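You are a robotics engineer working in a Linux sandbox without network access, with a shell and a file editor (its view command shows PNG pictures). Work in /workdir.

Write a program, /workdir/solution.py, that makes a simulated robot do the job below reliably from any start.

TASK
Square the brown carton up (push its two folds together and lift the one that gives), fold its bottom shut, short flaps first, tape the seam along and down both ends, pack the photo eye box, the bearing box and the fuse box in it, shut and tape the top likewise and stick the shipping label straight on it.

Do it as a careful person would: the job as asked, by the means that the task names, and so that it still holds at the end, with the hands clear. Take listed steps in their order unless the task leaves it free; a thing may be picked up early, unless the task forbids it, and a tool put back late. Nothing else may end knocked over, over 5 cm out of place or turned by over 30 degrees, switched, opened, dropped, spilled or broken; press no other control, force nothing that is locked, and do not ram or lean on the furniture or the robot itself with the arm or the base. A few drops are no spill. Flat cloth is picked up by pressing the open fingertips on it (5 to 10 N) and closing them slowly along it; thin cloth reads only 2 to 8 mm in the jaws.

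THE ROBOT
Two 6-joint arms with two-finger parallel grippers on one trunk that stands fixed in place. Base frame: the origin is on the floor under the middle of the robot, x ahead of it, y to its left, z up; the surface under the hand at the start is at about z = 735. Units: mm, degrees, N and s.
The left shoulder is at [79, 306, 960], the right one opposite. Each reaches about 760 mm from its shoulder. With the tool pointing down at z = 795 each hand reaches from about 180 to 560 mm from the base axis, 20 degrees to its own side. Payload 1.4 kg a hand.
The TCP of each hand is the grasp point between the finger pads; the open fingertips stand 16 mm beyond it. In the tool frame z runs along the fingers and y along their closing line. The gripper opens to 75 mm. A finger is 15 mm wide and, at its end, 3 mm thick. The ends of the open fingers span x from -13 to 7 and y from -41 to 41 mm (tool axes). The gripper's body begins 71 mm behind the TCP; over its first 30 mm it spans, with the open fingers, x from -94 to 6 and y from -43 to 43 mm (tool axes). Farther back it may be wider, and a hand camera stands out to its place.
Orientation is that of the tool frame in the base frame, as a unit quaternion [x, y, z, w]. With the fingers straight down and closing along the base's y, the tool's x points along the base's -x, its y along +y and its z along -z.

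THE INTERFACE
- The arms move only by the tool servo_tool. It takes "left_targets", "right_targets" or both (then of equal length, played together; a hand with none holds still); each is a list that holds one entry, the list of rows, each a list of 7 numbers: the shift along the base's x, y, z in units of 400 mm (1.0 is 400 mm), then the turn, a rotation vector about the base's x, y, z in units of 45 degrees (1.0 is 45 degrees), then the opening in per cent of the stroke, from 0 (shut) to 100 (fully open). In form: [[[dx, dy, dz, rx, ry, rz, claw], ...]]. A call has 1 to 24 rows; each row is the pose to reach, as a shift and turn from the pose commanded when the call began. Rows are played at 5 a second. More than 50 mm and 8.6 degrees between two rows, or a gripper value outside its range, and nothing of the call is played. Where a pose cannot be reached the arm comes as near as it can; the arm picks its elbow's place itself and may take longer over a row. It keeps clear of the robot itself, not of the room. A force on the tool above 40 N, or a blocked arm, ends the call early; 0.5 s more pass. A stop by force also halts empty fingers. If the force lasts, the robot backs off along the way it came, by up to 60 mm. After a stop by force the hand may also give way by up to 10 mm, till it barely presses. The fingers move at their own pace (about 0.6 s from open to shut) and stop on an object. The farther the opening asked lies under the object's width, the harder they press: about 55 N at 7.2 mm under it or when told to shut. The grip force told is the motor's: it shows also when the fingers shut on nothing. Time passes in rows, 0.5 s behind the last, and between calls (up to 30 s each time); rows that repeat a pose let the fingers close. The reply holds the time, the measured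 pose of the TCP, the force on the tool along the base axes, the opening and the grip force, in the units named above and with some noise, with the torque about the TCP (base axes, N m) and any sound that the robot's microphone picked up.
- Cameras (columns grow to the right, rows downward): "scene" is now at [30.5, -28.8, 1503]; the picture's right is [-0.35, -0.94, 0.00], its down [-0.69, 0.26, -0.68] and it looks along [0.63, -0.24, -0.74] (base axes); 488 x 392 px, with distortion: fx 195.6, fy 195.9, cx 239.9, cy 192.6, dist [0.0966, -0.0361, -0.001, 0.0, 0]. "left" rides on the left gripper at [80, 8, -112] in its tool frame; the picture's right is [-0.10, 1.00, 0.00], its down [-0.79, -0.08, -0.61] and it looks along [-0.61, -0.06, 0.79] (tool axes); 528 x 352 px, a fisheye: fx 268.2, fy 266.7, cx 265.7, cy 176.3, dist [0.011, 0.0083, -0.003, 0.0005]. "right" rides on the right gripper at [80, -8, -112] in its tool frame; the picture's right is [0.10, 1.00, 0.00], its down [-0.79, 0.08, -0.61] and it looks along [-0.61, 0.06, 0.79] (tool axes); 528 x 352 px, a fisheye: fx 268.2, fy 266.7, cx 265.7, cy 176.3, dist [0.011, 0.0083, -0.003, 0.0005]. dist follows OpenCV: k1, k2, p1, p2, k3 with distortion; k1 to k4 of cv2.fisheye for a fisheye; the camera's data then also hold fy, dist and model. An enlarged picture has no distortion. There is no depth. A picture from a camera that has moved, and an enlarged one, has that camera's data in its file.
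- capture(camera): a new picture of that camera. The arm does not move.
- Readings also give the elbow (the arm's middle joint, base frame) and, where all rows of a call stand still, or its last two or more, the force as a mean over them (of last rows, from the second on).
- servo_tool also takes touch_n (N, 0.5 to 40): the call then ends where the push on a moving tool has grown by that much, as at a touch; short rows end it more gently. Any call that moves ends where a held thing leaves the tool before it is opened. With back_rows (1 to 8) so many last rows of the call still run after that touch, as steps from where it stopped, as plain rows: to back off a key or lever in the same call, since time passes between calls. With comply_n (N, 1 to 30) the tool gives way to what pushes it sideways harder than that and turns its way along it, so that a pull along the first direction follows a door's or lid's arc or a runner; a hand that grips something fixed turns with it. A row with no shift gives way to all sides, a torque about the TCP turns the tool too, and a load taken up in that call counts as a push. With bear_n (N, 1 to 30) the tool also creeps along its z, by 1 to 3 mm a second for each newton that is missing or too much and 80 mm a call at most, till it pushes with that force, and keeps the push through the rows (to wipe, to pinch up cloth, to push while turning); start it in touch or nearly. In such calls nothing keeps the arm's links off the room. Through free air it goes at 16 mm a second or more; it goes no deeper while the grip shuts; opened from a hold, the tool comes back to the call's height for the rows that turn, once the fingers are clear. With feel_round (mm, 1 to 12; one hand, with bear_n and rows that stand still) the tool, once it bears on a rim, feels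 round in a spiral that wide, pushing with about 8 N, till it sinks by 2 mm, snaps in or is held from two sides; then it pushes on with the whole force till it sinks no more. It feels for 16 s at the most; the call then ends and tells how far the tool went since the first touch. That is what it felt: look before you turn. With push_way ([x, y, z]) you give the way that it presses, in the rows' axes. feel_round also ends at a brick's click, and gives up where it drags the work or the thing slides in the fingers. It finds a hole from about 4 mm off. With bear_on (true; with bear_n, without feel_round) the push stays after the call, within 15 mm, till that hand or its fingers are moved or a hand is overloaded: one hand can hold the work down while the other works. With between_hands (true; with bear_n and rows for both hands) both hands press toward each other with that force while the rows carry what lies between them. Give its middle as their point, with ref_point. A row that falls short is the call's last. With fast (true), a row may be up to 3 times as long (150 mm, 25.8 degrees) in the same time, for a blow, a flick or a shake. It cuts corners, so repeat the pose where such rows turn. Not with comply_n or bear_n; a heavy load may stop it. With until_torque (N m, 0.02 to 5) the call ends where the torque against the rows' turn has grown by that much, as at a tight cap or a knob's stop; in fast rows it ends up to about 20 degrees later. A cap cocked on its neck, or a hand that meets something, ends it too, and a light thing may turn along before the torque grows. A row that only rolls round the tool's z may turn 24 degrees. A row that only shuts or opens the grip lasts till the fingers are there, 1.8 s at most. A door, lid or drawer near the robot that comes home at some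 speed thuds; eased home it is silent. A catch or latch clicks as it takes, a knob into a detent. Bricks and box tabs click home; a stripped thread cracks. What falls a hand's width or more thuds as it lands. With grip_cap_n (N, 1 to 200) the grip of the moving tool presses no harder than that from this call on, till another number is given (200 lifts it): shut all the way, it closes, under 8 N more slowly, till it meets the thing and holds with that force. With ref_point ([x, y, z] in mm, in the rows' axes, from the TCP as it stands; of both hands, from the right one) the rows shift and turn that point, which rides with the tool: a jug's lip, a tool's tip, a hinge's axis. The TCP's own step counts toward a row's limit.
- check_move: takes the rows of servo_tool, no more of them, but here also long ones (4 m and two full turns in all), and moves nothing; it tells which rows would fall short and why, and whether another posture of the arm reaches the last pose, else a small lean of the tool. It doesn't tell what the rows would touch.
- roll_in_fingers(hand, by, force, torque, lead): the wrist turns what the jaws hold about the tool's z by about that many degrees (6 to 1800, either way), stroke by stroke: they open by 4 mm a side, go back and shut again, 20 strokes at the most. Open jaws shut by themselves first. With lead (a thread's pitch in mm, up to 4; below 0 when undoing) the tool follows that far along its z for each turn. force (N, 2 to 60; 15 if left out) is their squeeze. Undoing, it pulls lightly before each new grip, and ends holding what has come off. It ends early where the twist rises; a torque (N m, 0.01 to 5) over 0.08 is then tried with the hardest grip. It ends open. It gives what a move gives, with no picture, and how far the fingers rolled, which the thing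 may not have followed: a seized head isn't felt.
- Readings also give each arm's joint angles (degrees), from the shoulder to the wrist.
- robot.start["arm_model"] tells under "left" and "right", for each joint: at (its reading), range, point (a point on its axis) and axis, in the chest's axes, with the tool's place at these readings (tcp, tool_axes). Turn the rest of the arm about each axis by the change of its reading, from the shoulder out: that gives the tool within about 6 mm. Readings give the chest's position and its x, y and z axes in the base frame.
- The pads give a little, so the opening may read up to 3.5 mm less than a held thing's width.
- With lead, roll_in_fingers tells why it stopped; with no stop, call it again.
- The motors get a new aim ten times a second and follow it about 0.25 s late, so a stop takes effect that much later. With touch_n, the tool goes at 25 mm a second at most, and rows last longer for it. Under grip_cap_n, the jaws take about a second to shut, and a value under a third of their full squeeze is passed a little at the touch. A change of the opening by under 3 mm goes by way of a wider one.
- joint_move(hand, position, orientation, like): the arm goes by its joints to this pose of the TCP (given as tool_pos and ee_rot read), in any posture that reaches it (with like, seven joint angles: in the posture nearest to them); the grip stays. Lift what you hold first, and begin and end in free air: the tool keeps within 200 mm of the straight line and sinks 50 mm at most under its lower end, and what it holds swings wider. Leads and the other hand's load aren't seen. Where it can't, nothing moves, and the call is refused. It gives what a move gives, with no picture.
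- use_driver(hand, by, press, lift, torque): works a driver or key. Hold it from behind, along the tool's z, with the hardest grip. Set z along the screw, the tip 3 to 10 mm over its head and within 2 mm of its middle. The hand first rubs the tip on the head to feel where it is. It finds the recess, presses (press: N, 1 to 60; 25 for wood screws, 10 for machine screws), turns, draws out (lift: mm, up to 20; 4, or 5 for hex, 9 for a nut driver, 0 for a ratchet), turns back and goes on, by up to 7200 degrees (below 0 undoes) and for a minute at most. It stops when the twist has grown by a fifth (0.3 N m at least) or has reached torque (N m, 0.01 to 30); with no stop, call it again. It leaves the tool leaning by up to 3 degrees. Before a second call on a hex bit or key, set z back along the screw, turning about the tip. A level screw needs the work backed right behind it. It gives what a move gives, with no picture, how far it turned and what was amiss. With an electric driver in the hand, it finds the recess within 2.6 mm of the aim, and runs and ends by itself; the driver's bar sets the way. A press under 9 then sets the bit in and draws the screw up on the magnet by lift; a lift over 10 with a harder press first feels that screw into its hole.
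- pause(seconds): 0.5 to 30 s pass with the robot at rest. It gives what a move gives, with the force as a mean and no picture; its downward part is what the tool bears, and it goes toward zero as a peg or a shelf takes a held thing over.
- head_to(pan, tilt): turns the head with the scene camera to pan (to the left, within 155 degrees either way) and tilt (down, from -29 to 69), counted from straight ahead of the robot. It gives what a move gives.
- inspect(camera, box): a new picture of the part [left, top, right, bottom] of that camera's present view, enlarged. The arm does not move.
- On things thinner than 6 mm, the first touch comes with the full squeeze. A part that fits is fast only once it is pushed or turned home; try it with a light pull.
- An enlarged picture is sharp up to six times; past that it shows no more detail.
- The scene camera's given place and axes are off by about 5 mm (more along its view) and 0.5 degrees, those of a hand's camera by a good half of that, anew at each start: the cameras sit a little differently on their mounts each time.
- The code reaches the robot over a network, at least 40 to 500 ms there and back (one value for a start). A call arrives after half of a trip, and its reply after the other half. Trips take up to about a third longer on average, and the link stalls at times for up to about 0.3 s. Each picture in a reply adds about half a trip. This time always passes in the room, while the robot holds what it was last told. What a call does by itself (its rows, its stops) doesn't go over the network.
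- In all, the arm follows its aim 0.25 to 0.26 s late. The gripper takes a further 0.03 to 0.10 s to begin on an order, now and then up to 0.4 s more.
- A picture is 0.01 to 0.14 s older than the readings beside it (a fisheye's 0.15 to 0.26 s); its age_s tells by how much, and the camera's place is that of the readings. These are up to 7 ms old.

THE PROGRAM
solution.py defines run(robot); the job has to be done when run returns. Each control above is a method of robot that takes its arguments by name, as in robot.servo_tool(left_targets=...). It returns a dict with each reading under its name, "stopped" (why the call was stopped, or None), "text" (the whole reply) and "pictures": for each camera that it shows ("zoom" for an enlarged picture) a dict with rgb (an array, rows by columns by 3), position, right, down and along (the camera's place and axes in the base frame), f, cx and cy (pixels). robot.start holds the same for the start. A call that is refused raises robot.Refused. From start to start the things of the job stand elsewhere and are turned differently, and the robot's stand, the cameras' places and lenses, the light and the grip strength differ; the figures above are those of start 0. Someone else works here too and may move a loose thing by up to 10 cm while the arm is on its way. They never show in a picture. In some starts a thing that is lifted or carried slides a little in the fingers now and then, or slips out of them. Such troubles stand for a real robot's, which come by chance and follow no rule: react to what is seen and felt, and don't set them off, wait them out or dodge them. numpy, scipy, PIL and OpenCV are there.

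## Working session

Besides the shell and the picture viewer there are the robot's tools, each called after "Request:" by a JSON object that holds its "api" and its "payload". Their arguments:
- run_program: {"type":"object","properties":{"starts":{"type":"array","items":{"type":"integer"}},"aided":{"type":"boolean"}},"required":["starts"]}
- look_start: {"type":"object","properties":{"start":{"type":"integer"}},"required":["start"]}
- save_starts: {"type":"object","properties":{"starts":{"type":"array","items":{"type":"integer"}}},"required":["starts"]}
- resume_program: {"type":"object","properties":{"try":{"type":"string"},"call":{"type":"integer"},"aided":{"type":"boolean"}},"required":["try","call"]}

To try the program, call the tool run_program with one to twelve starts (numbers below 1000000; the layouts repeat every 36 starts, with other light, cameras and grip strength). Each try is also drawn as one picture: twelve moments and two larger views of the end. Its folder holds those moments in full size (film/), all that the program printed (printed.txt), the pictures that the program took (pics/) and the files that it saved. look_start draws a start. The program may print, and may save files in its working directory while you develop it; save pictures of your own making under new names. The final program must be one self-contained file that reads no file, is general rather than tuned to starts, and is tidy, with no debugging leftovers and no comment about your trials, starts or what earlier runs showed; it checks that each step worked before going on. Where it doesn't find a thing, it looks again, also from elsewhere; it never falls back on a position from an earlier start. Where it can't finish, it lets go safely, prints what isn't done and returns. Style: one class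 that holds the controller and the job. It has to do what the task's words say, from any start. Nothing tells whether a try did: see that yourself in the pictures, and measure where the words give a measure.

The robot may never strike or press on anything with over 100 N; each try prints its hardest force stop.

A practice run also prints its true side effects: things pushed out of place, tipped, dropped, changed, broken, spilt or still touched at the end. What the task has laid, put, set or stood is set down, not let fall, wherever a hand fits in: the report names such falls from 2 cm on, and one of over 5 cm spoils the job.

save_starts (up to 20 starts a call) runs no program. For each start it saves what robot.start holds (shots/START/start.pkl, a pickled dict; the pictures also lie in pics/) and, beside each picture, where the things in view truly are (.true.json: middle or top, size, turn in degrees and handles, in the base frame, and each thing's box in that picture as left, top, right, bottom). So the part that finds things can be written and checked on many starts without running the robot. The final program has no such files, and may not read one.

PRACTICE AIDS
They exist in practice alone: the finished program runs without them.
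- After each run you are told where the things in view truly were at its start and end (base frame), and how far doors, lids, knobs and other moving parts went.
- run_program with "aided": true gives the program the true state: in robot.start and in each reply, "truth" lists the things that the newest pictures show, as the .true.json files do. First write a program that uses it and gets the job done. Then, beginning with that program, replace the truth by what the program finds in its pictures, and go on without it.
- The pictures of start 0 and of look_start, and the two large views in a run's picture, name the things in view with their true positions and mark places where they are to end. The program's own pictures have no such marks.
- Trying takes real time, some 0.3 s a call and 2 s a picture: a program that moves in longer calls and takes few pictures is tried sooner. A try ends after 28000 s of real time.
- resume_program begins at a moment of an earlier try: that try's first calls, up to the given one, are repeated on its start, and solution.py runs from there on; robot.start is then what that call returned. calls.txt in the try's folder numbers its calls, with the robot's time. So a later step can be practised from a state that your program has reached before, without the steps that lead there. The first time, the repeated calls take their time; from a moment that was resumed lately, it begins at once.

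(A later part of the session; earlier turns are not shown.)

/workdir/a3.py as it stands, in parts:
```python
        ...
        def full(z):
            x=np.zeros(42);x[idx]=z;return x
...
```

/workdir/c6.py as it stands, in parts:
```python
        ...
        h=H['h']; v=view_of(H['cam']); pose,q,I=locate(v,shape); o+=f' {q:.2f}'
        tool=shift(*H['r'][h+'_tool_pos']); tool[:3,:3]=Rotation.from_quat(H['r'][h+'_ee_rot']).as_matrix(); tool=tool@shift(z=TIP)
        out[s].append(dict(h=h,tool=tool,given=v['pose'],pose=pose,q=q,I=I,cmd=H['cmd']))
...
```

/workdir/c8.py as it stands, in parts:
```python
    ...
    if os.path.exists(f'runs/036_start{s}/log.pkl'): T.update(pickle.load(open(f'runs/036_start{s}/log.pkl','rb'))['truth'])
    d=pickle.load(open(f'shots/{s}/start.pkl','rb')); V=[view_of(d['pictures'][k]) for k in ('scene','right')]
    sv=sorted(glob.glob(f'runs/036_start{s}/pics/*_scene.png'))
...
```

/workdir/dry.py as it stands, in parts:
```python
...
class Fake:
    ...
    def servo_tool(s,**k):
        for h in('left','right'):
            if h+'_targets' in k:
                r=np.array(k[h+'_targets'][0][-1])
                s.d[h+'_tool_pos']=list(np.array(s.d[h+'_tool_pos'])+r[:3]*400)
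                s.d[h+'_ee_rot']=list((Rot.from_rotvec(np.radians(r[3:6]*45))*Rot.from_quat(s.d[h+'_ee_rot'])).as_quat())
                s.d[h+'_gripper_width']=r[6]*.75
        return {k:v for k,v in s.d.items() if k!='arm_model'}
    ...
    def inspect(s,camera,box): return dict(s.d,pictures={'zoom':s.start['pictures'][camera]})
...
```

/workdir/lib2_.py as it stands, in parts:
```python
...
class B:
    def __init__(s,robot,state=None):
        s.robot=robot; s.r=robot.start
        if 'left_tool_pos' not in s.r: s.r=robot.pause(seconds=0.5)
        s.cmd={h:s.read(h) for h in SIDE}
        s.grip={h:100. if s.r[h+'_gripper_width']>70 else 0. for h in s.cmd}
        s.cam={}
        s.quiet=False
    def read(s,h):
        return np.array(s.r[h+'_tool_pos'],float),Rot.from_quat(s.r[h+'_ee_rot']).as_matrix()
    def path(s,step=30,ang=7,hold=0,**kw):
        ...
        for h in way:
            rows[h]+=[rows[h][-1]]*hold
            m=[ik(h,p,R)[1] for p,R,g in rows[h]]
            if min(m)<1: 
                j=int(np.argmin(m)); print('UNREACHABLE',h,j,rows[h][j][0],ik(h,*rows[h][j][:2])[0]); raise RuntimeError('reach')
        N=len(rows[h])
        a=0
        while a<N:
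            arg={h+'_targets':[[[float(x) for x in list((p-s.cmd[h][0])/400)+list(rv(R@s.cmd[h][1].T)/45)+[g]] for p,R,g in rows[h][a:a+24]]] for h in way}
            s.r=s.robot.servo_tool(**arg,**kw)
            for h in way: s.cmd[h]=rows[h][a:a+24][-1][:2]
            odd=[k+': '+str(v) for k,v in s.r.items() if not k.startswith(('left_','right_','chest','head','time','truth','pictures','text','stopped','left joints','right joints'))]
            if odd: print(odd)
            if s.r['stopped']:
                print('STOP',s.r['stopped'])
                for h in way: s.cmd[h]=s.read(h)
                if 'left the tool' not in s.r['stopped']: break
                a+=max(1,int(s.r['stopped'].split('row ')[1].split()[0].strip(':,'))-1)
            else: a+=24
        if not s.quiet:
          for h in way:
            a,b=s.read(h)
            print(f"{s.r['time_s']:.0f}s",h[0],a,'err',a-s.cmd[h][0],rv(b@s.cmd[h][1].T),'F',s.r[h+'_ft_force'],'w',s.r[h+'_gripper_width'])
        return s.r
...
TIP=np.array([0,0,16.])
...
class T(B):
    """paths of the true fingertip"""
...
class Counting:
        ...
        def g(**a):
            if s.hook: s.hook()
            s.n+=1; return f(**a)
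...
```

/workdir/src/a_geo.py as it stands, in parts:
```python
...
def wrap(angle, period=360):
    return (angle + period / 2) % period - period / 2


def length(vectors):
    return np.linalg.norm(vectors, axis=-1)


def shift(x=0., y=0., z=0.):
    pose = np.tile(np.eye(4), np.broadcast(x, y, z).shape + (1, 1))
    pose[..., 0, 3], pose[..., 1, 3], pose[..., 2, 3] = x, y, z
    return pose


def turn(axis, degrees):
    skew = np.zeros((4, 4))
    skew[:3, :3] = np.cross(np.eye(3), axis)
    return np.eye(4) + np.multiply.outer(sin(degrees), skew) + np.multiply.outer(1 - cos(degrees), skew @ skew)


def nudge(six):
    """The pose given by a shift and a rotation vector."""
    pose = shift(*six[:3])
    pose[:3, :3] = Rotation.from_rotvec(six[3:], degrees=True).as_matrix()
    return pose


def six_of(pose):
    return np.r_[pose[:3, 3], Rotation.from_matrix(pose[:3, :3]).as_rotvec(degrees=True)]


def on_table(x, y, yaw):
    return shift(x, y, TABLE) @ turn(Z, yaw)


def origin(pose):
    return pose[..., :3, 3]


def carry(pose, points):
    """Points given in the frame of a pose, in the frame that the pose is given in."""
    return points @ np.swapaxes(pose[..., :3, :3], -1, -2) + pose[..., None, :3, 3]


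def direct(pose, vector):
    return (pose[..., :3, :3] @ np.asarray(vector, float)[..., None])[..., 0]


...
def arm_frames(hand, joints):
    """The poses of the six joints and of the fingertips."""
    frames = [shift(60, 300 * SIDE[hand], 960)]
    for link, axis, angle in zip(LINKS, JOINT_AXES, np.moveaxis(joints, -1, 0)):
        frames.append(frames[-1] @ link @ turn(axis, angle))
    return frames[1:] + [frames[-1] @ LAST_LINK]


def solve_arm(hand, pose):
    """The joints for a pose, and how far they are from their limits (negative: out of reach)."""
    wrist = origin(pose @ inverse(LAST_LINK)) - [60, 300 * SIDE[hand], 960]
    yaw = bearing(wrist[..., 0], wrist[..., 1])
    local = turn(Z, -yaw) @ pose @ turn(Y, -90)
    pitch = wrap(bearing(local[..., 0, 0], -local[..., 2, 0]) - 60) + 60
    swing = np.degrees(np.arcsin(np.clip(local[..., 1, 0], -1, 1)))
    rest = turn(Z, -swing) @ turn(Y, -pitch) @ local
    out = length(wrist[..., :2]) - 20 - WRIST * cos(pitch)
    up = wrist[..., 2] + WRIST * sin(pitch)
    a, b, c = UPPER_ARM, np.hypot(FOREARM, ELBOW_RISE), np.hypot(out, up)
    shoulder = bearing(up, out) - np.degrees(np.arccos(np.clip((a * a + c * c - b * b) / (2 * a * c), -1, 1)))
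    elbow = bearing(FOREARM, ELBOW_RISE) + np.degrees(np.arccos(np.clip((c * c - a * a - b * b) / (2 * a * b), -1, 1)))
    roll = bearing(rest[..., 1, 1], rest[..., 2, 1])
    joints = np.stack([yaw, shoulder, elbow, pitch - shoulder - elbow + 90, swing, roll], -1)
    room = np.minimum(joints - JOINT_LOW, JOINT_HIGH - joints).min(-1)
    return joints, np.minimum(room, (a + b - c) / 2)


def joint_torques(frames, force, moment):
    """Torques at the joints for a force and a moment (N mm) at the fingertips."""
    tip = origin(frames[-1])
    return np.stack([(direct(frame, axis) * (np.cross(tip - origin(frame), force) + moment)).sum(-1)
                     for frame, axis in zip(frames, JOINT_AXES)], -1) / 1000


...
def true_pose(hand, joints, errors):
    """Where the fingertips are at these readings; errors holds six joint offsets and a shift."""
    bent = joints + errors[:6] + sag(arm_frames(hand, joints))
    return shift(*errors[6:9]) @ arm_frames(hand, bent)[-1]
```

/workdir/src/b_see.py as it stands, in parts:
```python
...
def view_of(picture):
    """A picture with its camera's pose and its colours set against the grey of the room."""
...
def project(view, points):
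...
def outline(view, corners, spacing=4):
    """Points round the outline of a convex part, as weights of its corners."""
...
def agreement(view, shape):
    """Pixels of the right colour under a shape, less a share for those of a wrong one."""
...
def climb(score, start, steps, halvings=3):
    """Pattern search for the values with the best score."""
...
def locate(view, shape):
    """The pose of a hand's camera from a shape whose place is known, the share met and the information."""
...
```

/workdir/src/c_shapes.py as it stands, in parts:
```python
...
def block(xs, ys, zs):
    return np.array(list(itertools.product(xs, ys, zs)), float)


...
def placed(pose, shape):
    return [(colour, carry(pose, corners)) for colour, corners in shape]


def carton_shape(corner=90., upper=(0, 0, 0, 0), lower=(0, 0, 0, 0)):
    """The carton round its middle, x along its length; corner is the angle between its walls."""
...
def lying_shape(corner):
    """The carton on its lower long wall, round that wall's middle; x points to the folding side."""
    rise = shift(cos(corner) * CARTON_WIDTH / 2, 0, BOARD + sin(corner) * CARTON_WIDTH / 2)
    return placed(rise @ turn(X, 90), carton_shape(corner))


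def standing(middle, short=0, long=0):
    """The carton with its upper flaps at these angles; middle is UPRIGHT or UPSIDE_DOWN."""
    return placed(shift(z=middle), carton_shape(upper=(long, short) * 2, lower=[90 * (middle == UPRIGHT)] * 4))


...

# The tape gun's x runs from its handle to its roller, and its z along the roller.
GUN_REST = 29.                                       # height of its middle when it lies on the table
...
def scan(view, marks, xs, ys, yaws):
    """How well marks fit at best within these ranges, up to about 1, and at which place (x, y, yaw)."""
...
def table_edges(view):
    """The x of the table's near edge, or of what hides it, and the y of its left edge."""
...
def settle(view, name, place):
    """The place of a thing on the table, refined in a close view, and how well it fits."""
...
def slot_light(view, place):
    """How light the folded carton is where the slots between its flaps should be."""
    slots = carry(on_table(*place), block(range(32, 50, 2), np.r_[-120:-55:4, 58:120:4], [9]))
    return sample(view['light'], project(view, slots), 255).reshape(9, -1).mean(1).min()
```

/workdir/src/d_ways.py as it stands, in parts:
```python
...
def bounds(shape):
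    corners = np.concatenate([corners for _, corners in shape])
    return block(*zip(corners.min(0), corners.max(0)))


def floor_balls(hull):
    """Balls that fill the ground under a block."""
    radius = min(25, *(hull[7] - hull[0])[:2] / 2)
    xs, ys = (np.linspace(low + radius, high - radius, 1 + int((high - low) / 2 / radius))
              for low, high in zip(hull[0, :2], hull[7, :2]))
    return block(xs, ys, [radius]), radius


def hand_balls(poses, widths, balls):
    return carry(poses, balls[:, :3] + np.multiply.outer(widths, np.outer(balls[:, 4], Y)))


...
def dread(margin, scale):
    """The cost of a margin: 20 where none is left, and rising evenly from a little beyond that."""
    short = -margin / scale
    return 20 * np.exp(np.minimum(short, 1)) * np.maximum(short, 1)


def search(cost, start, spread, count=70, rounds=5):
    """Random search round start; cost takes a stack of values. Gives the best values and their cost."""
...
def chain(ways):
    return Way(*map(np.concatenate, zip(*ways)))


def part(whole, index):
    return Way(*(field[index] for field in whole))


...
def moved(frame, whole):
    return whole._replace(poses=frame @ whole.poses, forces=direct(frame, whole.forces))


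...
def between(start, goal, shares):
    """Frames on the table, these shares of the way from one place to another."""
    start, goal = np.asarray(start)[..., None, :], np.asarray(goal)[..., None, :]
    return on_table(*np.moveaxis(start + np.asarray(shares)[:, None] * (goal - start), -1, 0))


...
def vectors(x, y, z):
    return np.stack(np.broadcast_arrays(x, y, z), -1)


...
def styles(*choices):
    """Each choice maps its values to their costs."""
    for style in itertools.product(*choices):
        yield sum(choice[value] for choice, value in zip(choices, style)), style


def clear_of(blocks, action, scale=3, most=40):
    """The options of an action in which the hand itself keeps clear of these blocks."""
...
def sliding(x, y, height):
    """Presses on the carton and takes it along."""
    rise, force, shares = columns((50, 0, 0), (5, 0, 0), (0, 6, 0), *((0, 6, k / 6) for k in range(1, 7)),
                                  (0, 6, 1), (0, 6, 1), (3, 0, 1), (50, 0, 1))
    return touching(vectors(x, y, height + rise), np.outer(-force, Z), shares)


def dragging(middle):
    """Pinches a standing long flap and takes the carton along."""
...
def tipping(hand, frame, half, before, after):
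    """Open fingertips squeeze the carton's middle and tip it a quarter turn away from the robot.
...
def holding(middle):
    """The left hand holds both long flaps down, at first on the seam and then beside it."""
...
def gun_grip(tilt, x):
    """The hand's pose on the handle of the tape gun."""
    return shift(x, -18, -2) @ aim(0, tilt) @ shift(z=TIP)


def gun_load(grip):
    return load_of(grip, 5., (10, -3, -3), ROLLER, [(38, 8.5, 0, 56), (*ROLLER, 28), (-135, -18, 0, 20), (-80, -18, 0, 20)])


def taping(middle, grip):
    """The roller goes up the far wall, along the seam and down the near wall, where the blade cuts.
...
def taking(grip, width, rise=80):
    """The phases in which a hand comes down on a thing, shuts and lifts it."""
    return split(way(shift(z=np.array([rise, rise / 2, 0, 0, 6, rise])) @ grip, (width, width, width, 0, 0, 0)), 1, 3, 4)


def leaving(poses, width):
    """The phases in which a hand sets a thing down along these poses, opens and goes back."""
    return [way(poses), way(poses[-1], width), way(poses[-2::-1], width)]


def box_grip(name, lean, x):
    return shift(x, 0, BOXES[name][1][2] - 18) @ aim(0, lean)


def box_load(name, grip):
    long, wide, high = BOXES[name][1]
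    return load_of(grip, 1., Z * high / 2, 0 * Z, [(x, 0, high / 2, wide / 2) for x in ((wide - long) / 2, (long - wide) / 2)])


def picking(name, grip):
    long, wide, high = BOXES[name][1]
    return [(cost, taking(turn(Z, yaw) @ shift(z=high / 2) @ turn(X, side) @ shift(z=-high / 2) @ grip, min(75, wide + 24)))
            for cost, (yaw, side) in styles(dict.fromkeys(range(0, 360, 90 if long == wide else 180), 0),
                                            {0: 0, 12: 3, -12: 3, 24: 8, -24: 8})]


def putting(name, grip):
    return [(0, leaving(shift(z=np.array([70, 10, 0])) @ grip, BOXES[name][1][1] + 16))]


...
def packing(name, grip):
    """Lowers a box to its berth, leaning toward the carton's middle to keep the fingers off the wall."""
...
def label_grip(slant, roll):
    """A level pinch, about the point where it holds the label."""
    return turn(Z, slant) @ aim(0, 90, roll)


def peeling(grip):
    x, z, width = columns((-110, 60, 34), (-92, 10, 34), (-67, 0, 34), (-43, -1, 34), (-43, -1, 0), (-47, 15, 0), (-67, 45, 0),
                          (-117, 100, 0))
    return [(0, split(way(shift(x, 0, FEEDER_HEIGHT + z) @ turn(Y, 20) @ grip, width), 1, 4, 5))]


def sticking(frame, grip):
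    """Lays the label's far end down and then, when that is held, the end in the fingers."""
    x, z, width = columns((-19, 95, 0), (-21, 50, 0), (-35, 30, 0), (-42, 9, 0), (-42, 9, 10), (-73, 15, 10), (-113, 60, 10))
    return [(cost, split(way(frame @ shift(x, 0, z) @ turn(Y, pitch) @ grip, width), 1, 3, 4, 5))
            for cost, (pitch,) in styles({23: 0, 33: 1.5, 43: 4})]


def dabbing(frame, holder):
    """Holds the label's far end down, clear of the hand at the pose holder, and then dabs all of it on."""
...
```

```bash
cd /workdir; cat > src/e_arms.py <<'E'
# ---------------------------------------------------------------- the job

PARKED = {'left': np.array([75., -10, 100, 75, 0, 0]), 'right': np.array([-85., -10, 100, 75, 0, 0])}
READY = {'left': np.array([-5., 0, 100, 60, 0, 0]), 'right': np.array([-18., 0, 100, 60, 0, 0])}
OTHER = {'left': 'right', 'right': 'left'}
GENTLE, FIRM = 25., 200.                             # caps on the grip force
YAWS = {'carton': range(0, 360, 6), 'tape gun': range(0, 360, 6), 'label': range(-60, 61, 6), 'leaflet': range(-40, 41, 4)}
CLOSE_UP = {'carton': 580, 'tape gun': 460, 'leaflet': 600}


class Packer:
    """Steers the arms, keeps track of the things on the table and does the job."""

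    def __init__(self, robot):
        self.robot, self.reading, self.heard = robot, robot.start, ''
        self.command = {hand: np.r_[self.read_joints(hand), 75] for hand in SIDE}    # joints and opening
        self.errors = {hand: np.zeros(15) for hand in SIDE}     # of the joints, the arm's place and its camera
        self.mounts = {hand: inverse(self.read_pose(hand)) @ view_of(robot.start['pictures'][hand])['pose'] for hand in SIDE}
        self.sightings, self.touches = ({hand: [] for hand in SIDE} for _ in range(2))
        self.loads, self.returns, self.cap = dict.fromkeys(SIDE, EMPTY), {}, FIRM
        self.scene, self.scene_error, self.near, self.left = None, np.eye(4), 150., 600.
        self.places, self.shape, self.corner = {}, SHAPES['carton'], FLAT

    # ------------------------------------------------------------ moving

    def read_pose(self, hand):
        pose = shift(*self.reading[hand + '_tool_pos'])
        pose[:3, :3] = Rotation.from_quat(self.reading[hand + '_ee_rot']).as_matrix()
        return pose @ shift(z=TIP)

    def read_joints(self, hand):
        return solve_arm(hand, self.read_pose(hand))[0]

    def bent_joints(self, hand):
        """The readings with what the present push bends beyond them."""
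        joints = self.read_joints(hand)
        return joints - (self.command[hand][:6] - joints) * STIFFNESS * FLEX

    def tip(self, hand):
        return true_pose(hand, self.bent_joints(hand), self.errors[hand])

    def opening(self, hand):
        return self.reading[hand + '_gripper_width']

    def posture(self, hand, poses):
        """The true joints for these poses, the frames of the arm, and the margin of its reach."""
        stand = shift(*self.errors[hand][6:9])
        joints, room = solve_arm(hand, inverse(stand) @ poses)
        return joints, [stand @ frame for frame in arm_frames(hand, joints)], room

    def orders(self, hand, joints, frames, forces, load):
        """The joints to command so that the soft arm stands at these, bears its load and exerts these forces."""
        moments = (np.cross(direct(frames[-1], load.point), forces) + np.cross(direct(frames[-1], load.centre), load.weight * Z))
        give = joint_torques(frames, forces + load.weight * Z, moments) * (1 / STIFFNESS + FLEX)
        return joints - self.errors[hand][:6] - sag(frames), give

    def route_of(self, hand, whole):
        """The commands for a way. The robot takes an arm that lags by 130 mm for blocked."""
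        idle, give = self.orders(hand, *self.posture(hand, whole.poses)[:2], whole.forces, self.loads[hand])
        lag = length(origin(arm_frames(hand, idle + give)[-1]) - origin(arm_frames(hand, idle)[-1]))
        joints = idle + give * (112 / np.maximum(lag, 112))[:, None]
        return np.column_stack([np.clip(joints, JOINT_LOW + .5, JOINT_HIGH - .5), whole.widths])

    def drive(self, routes, step=36, hold=0):
        """Takes the arms through lists of commands together, by rows of up to step mm."""
        def tools(hand, commands):
            return arm_frames(hand, commands[:, :6])[-1] @ shift(z=-TIP)
        count, cuts, rows = max(map(len, routes.values())) + hold, 1, {}
        routes = {hand: np.vstack([self.command[hand], route, *[route[-1]] * (count - len(route))]) for hand, route in routes.items()}
        for hand, route in routes.items():
            poses = tools(hand, route)
            steps = np.array([six_of(pose) for pose in inverse(poses[:-1]) @ poses[1:]])
            cuts = np.maximum(cuts, np.ceil(np.max([length(steps[:, :3]) / step, length(steps[:, 3:]) / 7,
                                                    abs(np.diff(route[:, :6], axis=0)).max(1) / 7], 0)).astype(int))
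        for hand, route in routes.items():
            rows[hand] = np.vstack([np.linspace([*a[:6], b[6]], b, n + 1)[1:] for a, b, n in zip(route, route[1:], cuts)])
        for first in range(0, cuts.sum(), 24):
            targets = {}
            for hand in rows:
                start, *poses = tools(hand, np.vstack([self.command[hand], rows[hand][first:first + 24]]))
                targets[hand + '_targets'] = [[
                    [*((origin(pose) - origin(start)) / 400).tolist(), *(six_of(pose @ inverse(start))[3:] / 45).tolist(), float(row[6]) / .75]
                    for pose, row in zip(poses, rows[hand][first:])]]
            self.reading = self.robot.servo_tool(**targets, grip_cap_n=self.cap)
            self.heard += str(self.reading.get('heard', ''))
            self.command.update({hand: rows[hand][:first + 24][-1] for hand in rows})
            stop = self.reading['stopped']
            if stop or 'out of reach' in self.reading['text']:
                rest = {hand: rows.get(hand, self.command[hand][None]) for hand in SIDE}
                self.anchor()
                if not stop or 'left the tool' not in stop or any(self.loads[hand].weight for hand in SIDE):
                    raise RuntimeError(stop or 'a pose was out of reach')
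                done = first + int(re.search(r'row (\d+)', stop)[1]) - 1
                return self.drive({hand: route[min(done, len(route) - 1):] for hand, route in rest.items()}, step)

    def anchor(self):
        """After a stop the robot has changed its aim; this gives it a known one where the arms stand."""
        for hand in SIDE:
            joints = self.read_joints(hand)
            self.command[hand] = np.r_[joints, self.command[hand][6]]
            tool = arm_frames(hand, joints)[-1] @ shift(z=-TIP)
            try:
                self.reading = self.robot.joint_move(hand=hand, position=origin(tool).tolist(),
                                                     orientation=Rotation.from_matrix(tool[:3, :3]).as_quat().tolist())
            except self.robot.Refused:
                continue

    def follow(self, ways, step=14, hold=1):
        self.drive({hand: self.route_of(hand, whole) for hand, whole in ways.items()}, step, hold)

    def phase(self, plans, k, step=14, hold=1):
        """Follows one phase of the hands' plans."""
        self.follow({hand: phases[k] for hand, phases in plans.items()}, step, hold)

    def arm_blocks(self, hand, joints):
        frames = arm_frames(hand, joints + self.errors[hand][:6])
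        parts = [carry(frames[6], corners) for corners in HAND_BLOCKS]
        parts += [carry(frames[1], block((-45, 45), (-45, 45), (0, UPPER_ARM + 40))),
                  carry(frames[2], block((0, FOREARM + 35), (-40, 40), (0, ELBOW_RISE + 40)))]
        return [corners + self.errors[hand][6:9] for corners in parts]

    def table(self):
        return block((self.near, 1200), (-1200, 900), (TABLE - 60, TABLE))

    def blocks(self, names):
        return [carry(on_table(*self.places[name]), corners) for name in names if name in self.places
                for corners in HULLS.get(name, [bounds(self.shape)])]

    def arm_balls(self, frames, widths, balls):
        """The middles and radii of balls round the hand and the forearm."""
        arm = np.stack([origin(frames[4]), origin(frames[3]), origin(frames[2] @ shift(130, 0, ELBOW_RISE))], -2)
        return np.concatenate([hand_balls(frames[6], widths, balls), arm], -2), np.r_[balls[:, 3], 40, 42, 40]

    def travel(self, goals):
        """Takes hands to these commands round all that is in the way."""
        routes = {}
        for hand, goal in goals.items():
            start, other = self.command[hand], OTHER[hand]
            balls = np.vstack([FINGER_BALLS, HAND_BALLS, self.loads[hand].balls])
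            others = [self.command[other], *routes.get(other, [])[::-4]]
            blocks = [self.table(), *TRUNK, *self.blocks(self.places), *(b for q in others for b in self.arm_blocks(other, q[:6]))]

            def joints(bends, count):
                t = np.linspace(0, 1, count + 1)[:, None]
                bends = bends[..., None, :]
                bowed = start[:6] + t * (goal - start)[:6] + sin(180 * t) * bends[..., :6] + sin(360 * t) * bends[..., 6:]
                return np.clip(bowed, JOINT_LOW + .5, JOINT_HIGH - .5)

            def cost(bends):
                path = joints(bends, 18)
                frames = [shift(*self.errors[hand][6:9]) @ frame for frame in arm_frames(hand, path + self.errors[hand][:6])]
                middles, radii = self.arm_balls(frames, np.full(path.shape[:-1], max(start[6], goal[6])), balls)
                margin = np.min([(gap(middles, corners) - radii).min(-1) for corners in blocks], 0)
                return dread(margin, 12).mean(-1) * 4 + length(np.diff(path, axis=-2)).sum(-1) / 25
            bends = search(cost, np.zeros(12), np.repeat((22, 8), 6), 40, 5)[0]
            count = 1 + int(abs(np.diff(joints(bends, 18), axis=0)).max(1).sum() / 5)
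            routes[hand] = np.column_stack([joints(bends, count)[1:], np.full(count, goal[6])])
        self.drive(routes)

    def approach(self, plans):
        """Brings hands to the beginning of their plans, and through the first phase."""
        self.travel({hand: self.route_of(hand, part(phases[0], [0]))[0] for hand, phases in plans.items()})
        self.phase(plans, 0, 22)

    def stand_back(self, postures=READY, hands=SIDE):
        goals = {hand: np.r_[postures[hand], self.command[hand][6]] for hand in hands}
        goals = {hand: goal for hand, goal in goals.items() if abs(goal - self.command[hand]).max() > 3}
        if goals:
            self.travel(goals)

    # ------------------------------------------------------------ planning

    def hindrance(self, middles, radii, boxes):
        """The cost of balls coming near the things beside the carton; boxes is the most that a box can cost."""
        total = 0
        for name in set(self.places) - {'carton'}:
            margin = np.min([(gap(middles, corners) - radii).min((-1, -2)) for corners in self.blocks([name])], 0)
            total = total + np.minimum(dread(margin, 7), boxes if name in BOXES else np.inf)
        return total

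    def rate(self, hand, action, starts, goals=None, load=EMPTY, boxes=np.inf):
        """The cost of each option of an action, for each of these places or of these moves of its frame."""
        ways = Way(*map(np.stack, zip(*(chain(phases) for _, phases in action))))
        count = len(ways.widths[0])
        ways = part(ways, (slice(None), np.unique(np.linspace(0, count - 1, 1 + count // 2 if np.ndim(goals) + np.ndim(starts) > 2 else count).round().astype(int))))
        stands = between(starts, starts if goals is None else goals, ways.shares[0])[..., None, :, :, :]
        poses = stands @ ways.poses
        room = solve_arm(hand, shift(*-self.errors[hand][6:9]) @ poses)[1].min(-1)
        costs = np.array([cost for cost, _ in action]) + dread(room, 2.5)
        hopeful = costs < np.minimum(costs.min(-1, keepdims=True) + 25, 60)
        joints, frames, room = self.posture(hand, poses[hopeful])
        idle, give = self.orders(hand, joints, frames, direct(stands, ways.forces)[hopeful], load)
        room = np.minimum(idle + give - JOINT_LOW, JOINT_HIGH - idle - give).min((-1, -2))
        widths = np.broadcast_to(ways.widths, poses.shape[:-2])[hopeful]
        middles, radii = self.arm_balls(frames, widths, np.vstack([FINGER_BALLS, load.balls, HAND_BALLS]))
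        own = slice(len(FINGER_BALLS) + len(load.balls), None)
        extra = dread(room, 2) / 2 + self.hindrance(middles, radii, boxes)
        extra += dread((gap(middles[..., own, :], self.table()) - radii[own]).min((-1, -2)), 3)
        extra += dread((gap(middles, TRUNK[0]) - radii).min((-1, -2)), 10)
        costs[hopeful] += extra
        costs[~hopeful] += 60
        return costs

    def effort(self, works, starts, goals=None, boxes=np.inf):
        """The cost of works, each a hand, an action and perhaps a load, when they are done in the best way."""
        return sum(self.rate(hand, action, starts, goals, *load, boxes=boxes).min(-1) for hand, action, *load in works)

    def plan(self, hand, action, start=None, goal=None, load=EMPTY):
        """The phases of an action's best option, in the base frame; at the carton if no place is given."""
        start = self.places['carton'] if start is None else start
        costs = self.rate(hand, action, start, goal, load)
        if costs.min() > 75:
            raise RuntimeError(f'the {hand} hand has no way there')
        return [moved(between(start, start if goal is None else goal, whole.shares), whole) for whole in action[costs.argmin()][1]]

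    def crowding(self, hull, start, goals, boxes=np.inf, overhang=25):
        """The cost of the carton's going to these places: for the way, what is near it and the table's edges."""
        balls, radius = floor_balls(hull)
        corners = carry(on_table(*goals.T), hull)
        edge = np.minimum(corners[..., 0].min(-1) - self.near + overhang, self.left - corners[..., 1].max(-1))
        moves = abs(goals - start) @ (1 / 70, 1 / 70, 1 / 25)
        near = self.hindrance(carry(between(start, goals, (.25, .5, .75, 1)), balls), radius, boxes)
        return near + dread(edge, 8) + moves + 3 * (moves > 0)

E
cat > src/f_look.py <<'E'
    # ------------------------------------------------------------ looking

    def scene_view(self, picture):
        view = view_of(picture)
        return dict(view, pose=view['pose'] @ self.scene_error)

    def hand_view(self, hand):
        """A picture of a hand's camera; the arm must have been at rest."""
        picture = self.robot.capture(camera=hand)['pictures'][hand]
        return dict(view_of(picture), pose=self.tip(hand) @ self.mounts[hand] @ nudge(self.errors[hand][9:]))

    def turn_head(self, pan):
        self.reading = self.robot.head_to(pan=pan, tilt=56.)
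        self.scene = self.scene_view(self.robot.capture(camera='scene')['pictures']['scene'])

    def zoom(self, point, size):
        """An enlarged picture, size mm wide, round a point."""
        whole = np.array(self.scene['light'].shape[::-1])
        half = size / 2 * self.scene['f'] / length(point - origin(self.scene['pose'])) * whole / whole[0]
        middle = np.clip(project(self.scene, np.array(point, float)), half, whole - half)
        box = np.r_[middle - half, middle + half].astype(int).tolist()
        return self.scene_view(self.robot.inspect(camera='scene', box=box)['pictures']['zoom'])

    def overviews(self):
        """Views of the whole table, set after set: from the head, from the head turned, and from the hands."""
        for pan in (-15., -35., 10.):
            self.turn_head(pan)
            yield [self.scene, self.zoom((480, 130, TABLE), 800), self.zoom((520, -400, TABLE), 900)]
        self.stand_back()
        self.reading = self.robot.pause(seconds=1.)
        views = [self.hand_view(hand) for hand in SIDE]
        self.stand_back(PARKED)
        yield views

    def close_up(self, name, place):
        """Refines a thing's place in an enlarged picture. Gives that picture, or None if it is not there."""
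        middle = carry(on_table(*place), bounds(SHAPES[name])).mean(0)
        view = self.zoom(middle, CLOSE_UP.get(name, 320))
        if name == 'leaflet':
            self.places[name] = np.array(place)
            return view
        if name == 'carton':
            opposite = (*(2 * middle[:2] - place[:2]), place[2] + 180)
            place = min((settle(view, name, guess)[0] for guess in (place, opposite)), key=lambda guess: slot_light(view, guess))
        place, share = settle(view, name, place)
        if share > .45:
            self.places[name] = np.array([*place[:2], wrap(place[2])])
            return view

    def find(self, names):
        """Searches the table for these things, and gives an enlarged picture of each."""
        self.stand_back(PARKED)
        found = {}
        for views in self.overviews():
            if not self.places:
                self.near, self.left = table_edges(self.scene)
            for name in set(names) - set(found):
                xs = 560 if name == 'leaflet' else 150, 1000
                score, place = max(scan(view, MARKS[name], xs, (-850, self.left), YAWS.get(name, range(0, 180, 6))) for view in views)
                view = score > .4 and self.close_up(name, place)
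                if view:
                    found[name] = view
            if len(found) == len(names):
                return found
        raise RuntimeError('not found: ' + ', '.join(set(names) - set(found)))

    def refind(self, name):
        """Looks at a thing where it was, and searches for it if it has gone."""
        if not self.close_up(name, self.places[name]):
            self.find([name])

    def survey(self):
        """Finds everything, and from the things' known sizes how the head camera sits on its mount."""
        views = self.find(list(MARKS))
        del views['leaflet']

        def model(values):
            return [(dict(view, pose=view['pose'] @ nudge(values[:6])), placed(on_table(*place), SHAPES[name]))
                    for (name, view), place in zip(views.items(), values[6:].reshape(-1, 3))]
        start = np.concatenate([np.zeros(6), *(self.places[name] for name in views)])
        values = fit(model, start, [5, 7, 9, .5, .5, .5] + [30, 30, 10] * len(views), (8, 8, 4, 2, 2))[0]
        self.scene_error = self.scene_error @ nudge(values[:6])
        self.places.update(zip(views, values[6:].reshape(-1, 3)))

    def view_points(self, hand, count=8):
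        """Postures, as unlike as can be, in which a hand's camera sees much of what is on the table."""
        random, tries = np.random.default_rng(1), 3000
        carton = carry(on_table(*self.places['carton']), bounds(self.shape)).mean(0)
        others = np.mean([(*self.places[name][:2], TABLE) for name in (*BOXES, 'label')], 0)
        poses = (aim(random.uniform(-70, 70, tries) - 30 * SIDE[hand], random.uniform(-5, 45, tries))
                 @ turn(X, random.uniform(-35, 35, tries)) @ turn(Z, random.uniform(-50, 50, tries)))
        camera = (carton + (others - carton) * (.55 if hand == 'left' else .05) + random.normal(0, 20, (tries, 3))
                  - direct(poses, (-.35, 0, .94)) * random.uniform(280, 400, (tries, 1)))
        poses[:, :3, 3] = camera - direct(poses, origin(self.mounts[hand]))
        joints, frames, room = self.posture(hand, poses)
        middles, radii = self.arm_balls(frames, np.zeros(tries), np.vstack([FINGER_BALLS, HAND_BALLS]))
        margin = np.min([(gap(middles, corners) - radii).min(-1) for corners in TRUNK + self.blocks(self.places)], 0)
        joints = joints[(room > 8) & (margin > 55) & (origin(poses)[:, 2] > TABLE + 120) & (poses[:, 2, 2] < -.55)][:150]
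        chosen = joints[:1]
        while len(chosen) < count:
            chosen = np.vstack([chosen, joints[length((joints[:, None] - chosen) * (2, 1, 1, 1, 1, .7)).min(1).argmax()]])
        return chosen[np.argsort(chosen[:, 5])]

    def fit_arm(self, hand):
        """Fits the errors of an arm to where its camera was seen to be and where it touched the table."""
        joints, cameras, weights = map(np.array, zip(*self.sightings[hand]))
        usual = np.array([1, 1, 1, 5, 5, 3, 20, 20, 20, 2.5, 2.5, 4, .35, .35, .35])

        def misses(errors):
            poses = inverse(cameras) @ true_pose(hand, joints, errors) @ self.mounts[hand] @ nudge(errors[9:])
            heights = [(true_pose(hand, touch, errors)[2, 3] - TABLE - 1.2) / .3 for touch in self.touches[hand]]
            return np.concatenate([*(weight @ six_of(pose) for weight, pose in zip(weights, poses)), heights, errors / usual])
        self.errors[hand] = least_squares(misses, self.errors[hand], loss='soft_l1', f_scale=2).x

    def calibrate(self):
        """The arms are not where they read: each camera is located from the things in several postures."""
        before = dict(self.places)
        shape = [piece for name in set(MARKS) - {'leaflet'} for piece in placed(on_table(*self.places[name]), SHAPES[name])]
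        for hand in SIDE:
            self.sightings[hand] = []
            for joints in self.view_points(hand):
                self.travel({hand: np.r_[joints, 0]})
                self.reading = self.robot.pause(seconds=.5)
                pose, share, information = locate(self.hand_view(hand), shape)
                if share > .4:
                    doubt = 4 * inverse(information + 1e-6 * np.eye(6)) + np.diag(np.repeat((.7, .15), 3) ** 2)
                    self.sightings[hand].append((self.bent_joints(hand), pose, np.linalg.cholesky(inverse(doubt)).T))
            self.stand_back(PARKED, [hand])
        for name in ('carton', 'tape gun', *BOXES):
            self.refind(name)
        if length(self.places['carton'] - before['carton']) > 4 or min(map(len, self.sightings.values())) < 5:
            raise RuntimeError('the hands could not be located')
        for hand in SIDE:
            self.fit_arm(hand)

    def match_carton(self, view, shape, place):
        """The place that suits this shape of the carton best, and the share of its outline that is met there."""
        place = climb(lambda values: agreement(view, placed(on_table(*values), shape)), place, (10, 10, 6))[0]
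        return fit(lambda values: [(view, placed(on_table(*values), shape))], place, (10, 10, 10), (16, 8, 4, 2, 2))[:2]

    def carton_view(self):
        self.stand_back()
        return self.zoom(carry(on_table(*self.places['carton']), bounds(self.shape)).mean(0), 620)

    def measure(self, *shapes):
        """Measures the carton, and tells which of these shapes it has; without any, it has kept its shape."""
        shapes = shapes or [self.shape]
        view = self.carton_view()
        matches = [self.match_carton(view, shape, self.places['carton']) for shape in shapes]
        best = int(np.argmax([share for _, share in matches]))
        if matches[best][1] < .35:
            raise RuntimeError('the carton is not as it should be')
        self.places['carton'], self.shape = matches[best][0], shapes[best]
        return best

    def measure_corner(self):
        """Measures the lying carton and the angle between its walls."""
        def shape(values):
            return placed(on_table(*values[:3]), lying_shape(values[3]))
        view = self.carton_view()
        values = max((climb(lambda values: agreement(view, shape(values)), (*self.places['carton'], corner), (10, 10, 4, 8), 2)
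                      for corner in (8, 45, 90)), key=lambda result: result[1])[0]
        values, share, _ = fit(lambda values: [(view, shape(values))], values, (10, 10, 10, 10), (16, 8, 4, 2, 2))
        if share < .35:
            raise RuntimeError('the carton is not as it should be')
        self.places['carton'], self.corner = values[:3], max(values[3], FLAT)
        self.shape = lying_shape(self.corner)

    def confirm(self, hand, name):
        """Checks with the camera of the hand that has come for a thing that it still lies there, and where exactly."""
        self.reading = self.robot.pause(seconds=.5)
        view = self.hand_view(hand)
        place, share, _ = fit(lambda values: [(view, placed(on_table(*values), SHAPES[name]))], self.places[name], (4, 4, 3), (8, 4, 2, 2))
        if share < .25:
            raise RuntimeError(f'the {name} is no longer where it was')
        return place

E
cat > src/g_job.py <<'E'
    # ------------------------------------------------------------ handling

    def retry(self, work, *arguments, tries=3):
        """Does a piece of work; if it fails, the hands let go and it begins again."""
        for left in range(tries, 0, -1):
            try:
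                return work(*arguments)
            except RuntimeError:
                if left == 1:
                    raise
                self.let_go()

    def let_go(self):
        """Puts back what the hands hold, and takes them clear."""
        for hand in SIDE:
            if self.opening(hand) < 1.5:
                self.loads[hand] = EMPTY
            tip = self.tip(hand)
            width = 0 if self.loads[hand].weight else min(75, self.opening(hand) + 12)
            self.follow({hand: way(shift(z=np.array([0, 60 * (tip[2, 3] < 1000)])) @ tip, width)})
        for hand in SIDE:
            if self.loads[hand].weight:
                self.set_down(hand, *self.returns[hand])
        self.cap = FIRM
        self.stand_back()

    def grasp(self, hand, name, phases, load, width, cap):
        """Picks a thing up; width is what it measures between the fingers."""
        self.approach({hand: phases})
        offset = on_table(*self.confirm(hand, name)) @ inverse(on_table(*self.places[name]))
        _, down, shut, lift = (moved(offset, whole) for whole in phases)
        self.follow({hand: down})
        if length(origin(self.tip(hand)) - origin(down.poses[-1])) > 9:
            raise RuntimeError(f'the hand did not get round the {name}')
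        self.cap = cap
        self.follow({hand: shut}, hold=5)
        if abs(self.opening(hand) - width) > 6:
            raise RuntimeError(f'the {name} is not in the fingers')
        self.loads[hand] = load
        self.returns[hand] = name, leaving(lift.poses[::-1].tolist() + [shut.poses[0]], down.widths[0]), self.places[name]
        self.follow({hand: lift})
        if abs(self.opening(hand) - width) > 6:
            raise RuntimeError(f'the {name} slipped')
        del self.places[name]

    def set_down(self, hand, name, phases, place=None):
        """Sets down what the hand holds; place is where that then lies on the table."""
        width = self.opening(hand)
        self.approach({hand: [part(phases[0], slice(-1))]})
        if abs(self.opening(hand) - width) > 6:
            raise RuntimeError(f'the {name} slipped')
        self.follow({hand: part(phases[0], [-1])}, 8, 2)
        self.loads[hand] = EMPTY
        self.phase({hand: phases}, 1, hold=3)
        self.phase({hand: phases}, 2, 22, 0)
        self.cap = FIRM
        if place is not None:
            self.places[name] = place

    def without(self, name, work):
        """Plans as if a thing were not on the table."""
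        place = self.places.pop(name)
        try:
            return work(place)
        finally:
            self.places[name] = place

    def shift_box(self, name, drawback):
        """Carries a box to the spot on the table with the least drawback."""
        self.stand_back()
        self.refind(name)
        carton = self.blocks(['carton'])

        def options(start):
            grips = [(hand, box_grip(name, lean, 0)) for hand in SIDE for lean in (0, 15, 30, 44, -15, -30, -44)]
            picks = [self.rate(hand, self.beside(carton, start, picking(name, grip)), start).min() for hand, grip in grips]
            for k in np.argsort(picks)[:4]:
                hand, grip = grips[k]
                put = putting(name, grip)

                def cost(spots):
                    balls, radius = floor_balls(HULLS[name][0] * (1, 1.5, 1))
                    balls = carry(on_table(*spots.T), balls)[:, None]
                    edge = np.minimum(spots[:, 0] - self.near, self.left - spots[:, 1]) - 45
                    hand_way = hand_balls(on_table(*spots.T) @ grip, np.full(len(spots), 60), HAND_BALLS)
                    crowd = sum(dread((gap(points, carton[0]) - size).reshape(len(spots), -1).min(1), 10)
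                                for points, size in ((balls, radius), (hand_way, HAND_BALLS[:, 3])))
                    return (self.effort([(hand, put)], spots) + self.hindrance(balls, radius, np.inf) + crowd + dread(edge, 8)
                            + drawback(spots) + length(spots[:, :2] - start[:2]) / 150)
                spot, total = search(cost, (self.near + 110, 60, start[2]), (90, 130, 120), 120)
                yield total + picks[k], k, hand, grip, spot, self.plan(hand, self.beside(carton, start, picking(name, grip)), start)
        _, _, hand, grip, spot, pick = self.without(name, lambda start: min(options(start)))
        self.grasp(hand, name, pick, box_load(name, grip), BOXES[name][1][1], GENTLE)
        self.set_down(hand, name, self.plan(hand, putting(name, grip), spot), spot)

    @staticmethod
    def beside(blocks, place, action):
        """An action at this place, with the cost of coming near these blocks."""
        return clear_of([carry(inverse(on_table(*place)), corners) for corners in blocks], action, 6, np.inf)

    def facing(self, yaw):
        """The carton's place, with that one of its two like directions that is nearer to yaw."""
        x, y, now = self.places['carton']
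        self.places['carton'] = np.array([x, y, yaw + wrap(now - yaw, 180)])
        return self.places['carton']

    def slide(self, goal):
        """Slides the flat or the shut carton toward a place, with a fingertip of each hand on it."""
        start, hull = self.places['carton'], bounds(self.shape)
        points = block(*(np.linspace(low + 28, high - 28, 2 + int((high - low) / 110)) for low, high in zip(hull[0, :2], hull[7, :2])),
                       [min(hull[7, 2], 9) if self.corner < 20 else hull[7, 2]])
        actions, choices = [sliding(*point) for point in points], []
        apart = length(points[:, None] - points)
        lopsided = length((points[:, None] + points)[..., :2] / 2 - hull.mean(0)[:2])
        for share in np.array((1, .6, .3)) * min(1, 40 / (abs(goal[2] - start[2]) + .1)):
            stop = start + share * (goal - start)
            left, right = (np.array([self.rate(hand, action, start, stop).min() for action in actions]) for hand in SIDE)
            leftward = (lambda ys: ys[:, None] - ys)(carry(between(start, stop, [.5])[0], points)[:, 1])
            costs = left[:, None] + right + dread(apart - 60, 40) + dread(leftward - 110, 20) + lopsided / 12 + 12 * (1 - share)
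            choices.append((costs.min(), share, stop, np.unravel_index(costs.argmin(), costs.shape)))
        _, _, stop, chosen = min(choices)
        plans = {hand: self.plan(hand, actions[k], start, stop) for hand, k in zip(SIDE, chosen)}
        self.travel({hand: self.route_of(hand, plans[hand][0])[0] for hand in SIDE})
        self.phase(plans, 0)
        self.places['carton'] = stop

    def drag(self, goal):
        """Drags the open carton toward a place by one of its long flaps."""
        start, action, choices = self.places['carton'], dragging(self.middle), []
        if abs(goal[2] - start[2]) > 60:
            self.turned = True
        for hand, share in itertools.product(SIDE, (1, .75, .5, .3)):
            stop = start + share * (goal - start)
            choices.append((self.rate(hand, action, start, stop).min() + 16 * (1 - share), hand, share, stop))
        _, hand, _, stop = min(choices)
        plans = {hand: self.plan(hand, action, start, stop)}
        self.approach(plans)
        self.cap = GENTLE
        self.phase(plans, 1, hold=5)
        if not 1 < self.opening(hand) < 9:
            raise RuntimeError('the flap is not in the fingers')
        self.phase(plans, 2, 12, 2)
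        self.places['carton'] = stop
        self.phase(plans, 3, hold=3)
        self.cap = FIRM
        self.phase(plans, 4, 25, 0)

    def bring(self, needs, yaw, move, hull=None):
        """Moves the carton, and boxes that are in the way, till needs(places, boxes) is low; it is to point about at yaw."""
        hull = bounds(self.shape) if hull is None else hull
        for _ in range(9):
            start = self.places['carton']

            def cost(places, boxes=3):
                return needs(places, boxes) + self.crowding(hull, start, places, boxes) + dread(50 - abs(places[:, 2] - yaw), 3)
            goal, least = search(cost, (*start[:2], yaw), (60, 70, 14))
            if cost(start[None])[0] < least + 1:
                goal = start
            blame = {name: cost(goal[None], np.inf)[0] - self.without(name, lambda _: cost(goal[None], np.inf)[0])
                     for name in BOXES if name in self.places}
            if blame and max(blame.values()) > 7:
                zone = [carry(frame, hull) for frame in between(start, goal, (.5, 1))]
                self.retry(self.shift_box, max(blame, key=blame.get),
                           lambda spots: sum(dread(gap(vectors(*spots.T[:2], TABLE), corners) - 70, 35) for corners in zone))
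            elif goal is start:
                return
            else:
                move(goal)
            self.measure()
        raise RuntimeError('the carton does not go where it is needed')

    def tip_over(self, frame, half, before, after, shape, needs):
        """Gives the carton a quarter turn, into this shape and to where needs(places, boxes) is low."""
        start, works = self.places['carton'], [(hand, tipping(hand, frame, half, before, after)) for hand in SIDE]
        hull = bounds(self.shape + shape)
        goal = search(lambda places: self.effort(works, start, places) + needs(places, 3) + self.crowding(hull, start, places),
                      start, (35, 45, 8))[0]
        plans = {hand: self.plan(hand, action, start, goal) for hand, action in works}
        self.approach(plans)
        self.phase(plans, 1, 8, 2)
        if length(origin(self.tip('left')) - origin(self.tip('right'))) < 2 * half - 25:
            raise RuntimeError('the carton is not between the hands')
        self.phase(plans, 2, 15)
        self.phase(plans, 3, 12, 0)
        self.places['carton'], earlier, self.shape = goal, self.shape, shape
        if self.measure(shape, earlier):
            raise RuntimeError('the carton did not turn over')

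    # ------------------------------------------------------------ the steps

    def both(self, action, *arguments):
        return [(hand, action(hand, *arguments)) for hand in SIDE]

    def needs(self, works):
        return lambda places, boxes: self.effort(works, places, boxes=boxes)

    def square_up(self):
        """Opens the carton and bends it beyond square, by so much that it springs back to square."""
        first = self.both(tipping, ACROSS, 113.4, 78.4, UPSIDE_DOWN)
        bends = dict.fromkeys(SIDE, 134.)
        for _ in range(7):
            self.measure_corner()
            if abs(self.corner - 90) < 3:
                return
            if self.corner < 10:
                self.shape = SHAPES['carton']
                self.bring(self.needs(self.both(squaring, 'right', FLAT, 134) + first), -90, self.slide)
            pusher = 'right' if self.corner < 90 else 'left'
            corner = min(self.corner, 180 - self.corner)
            if corner > 70 and pusher == self.pusher:
                bends[pusher] = min(bends[pusher] + 89.5 - corner, 155)
            self.pusher = pusher
            plans = {hand: self.plan(hand, action) for hand, action in self.both(squaring, pusher, corner, bends[pusher])}
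            self.approach(plans)
            if corner < 10:
                self.reading = self.robot.pause(seconds=.5)
                for hand in SIDE:
                    if abs(self.tip(hand)[2, 3] - TABLE) < 7:
                        self.touches[hand].append(self.bent_joints(hand))
                        self.fit_arm(hand)
            self.phase(plans, 1, 10, 2)
            self.phase(plans, 2, 25, 0)
            self.phase({pusher: plans[pusher]}, 3, 10, 4)
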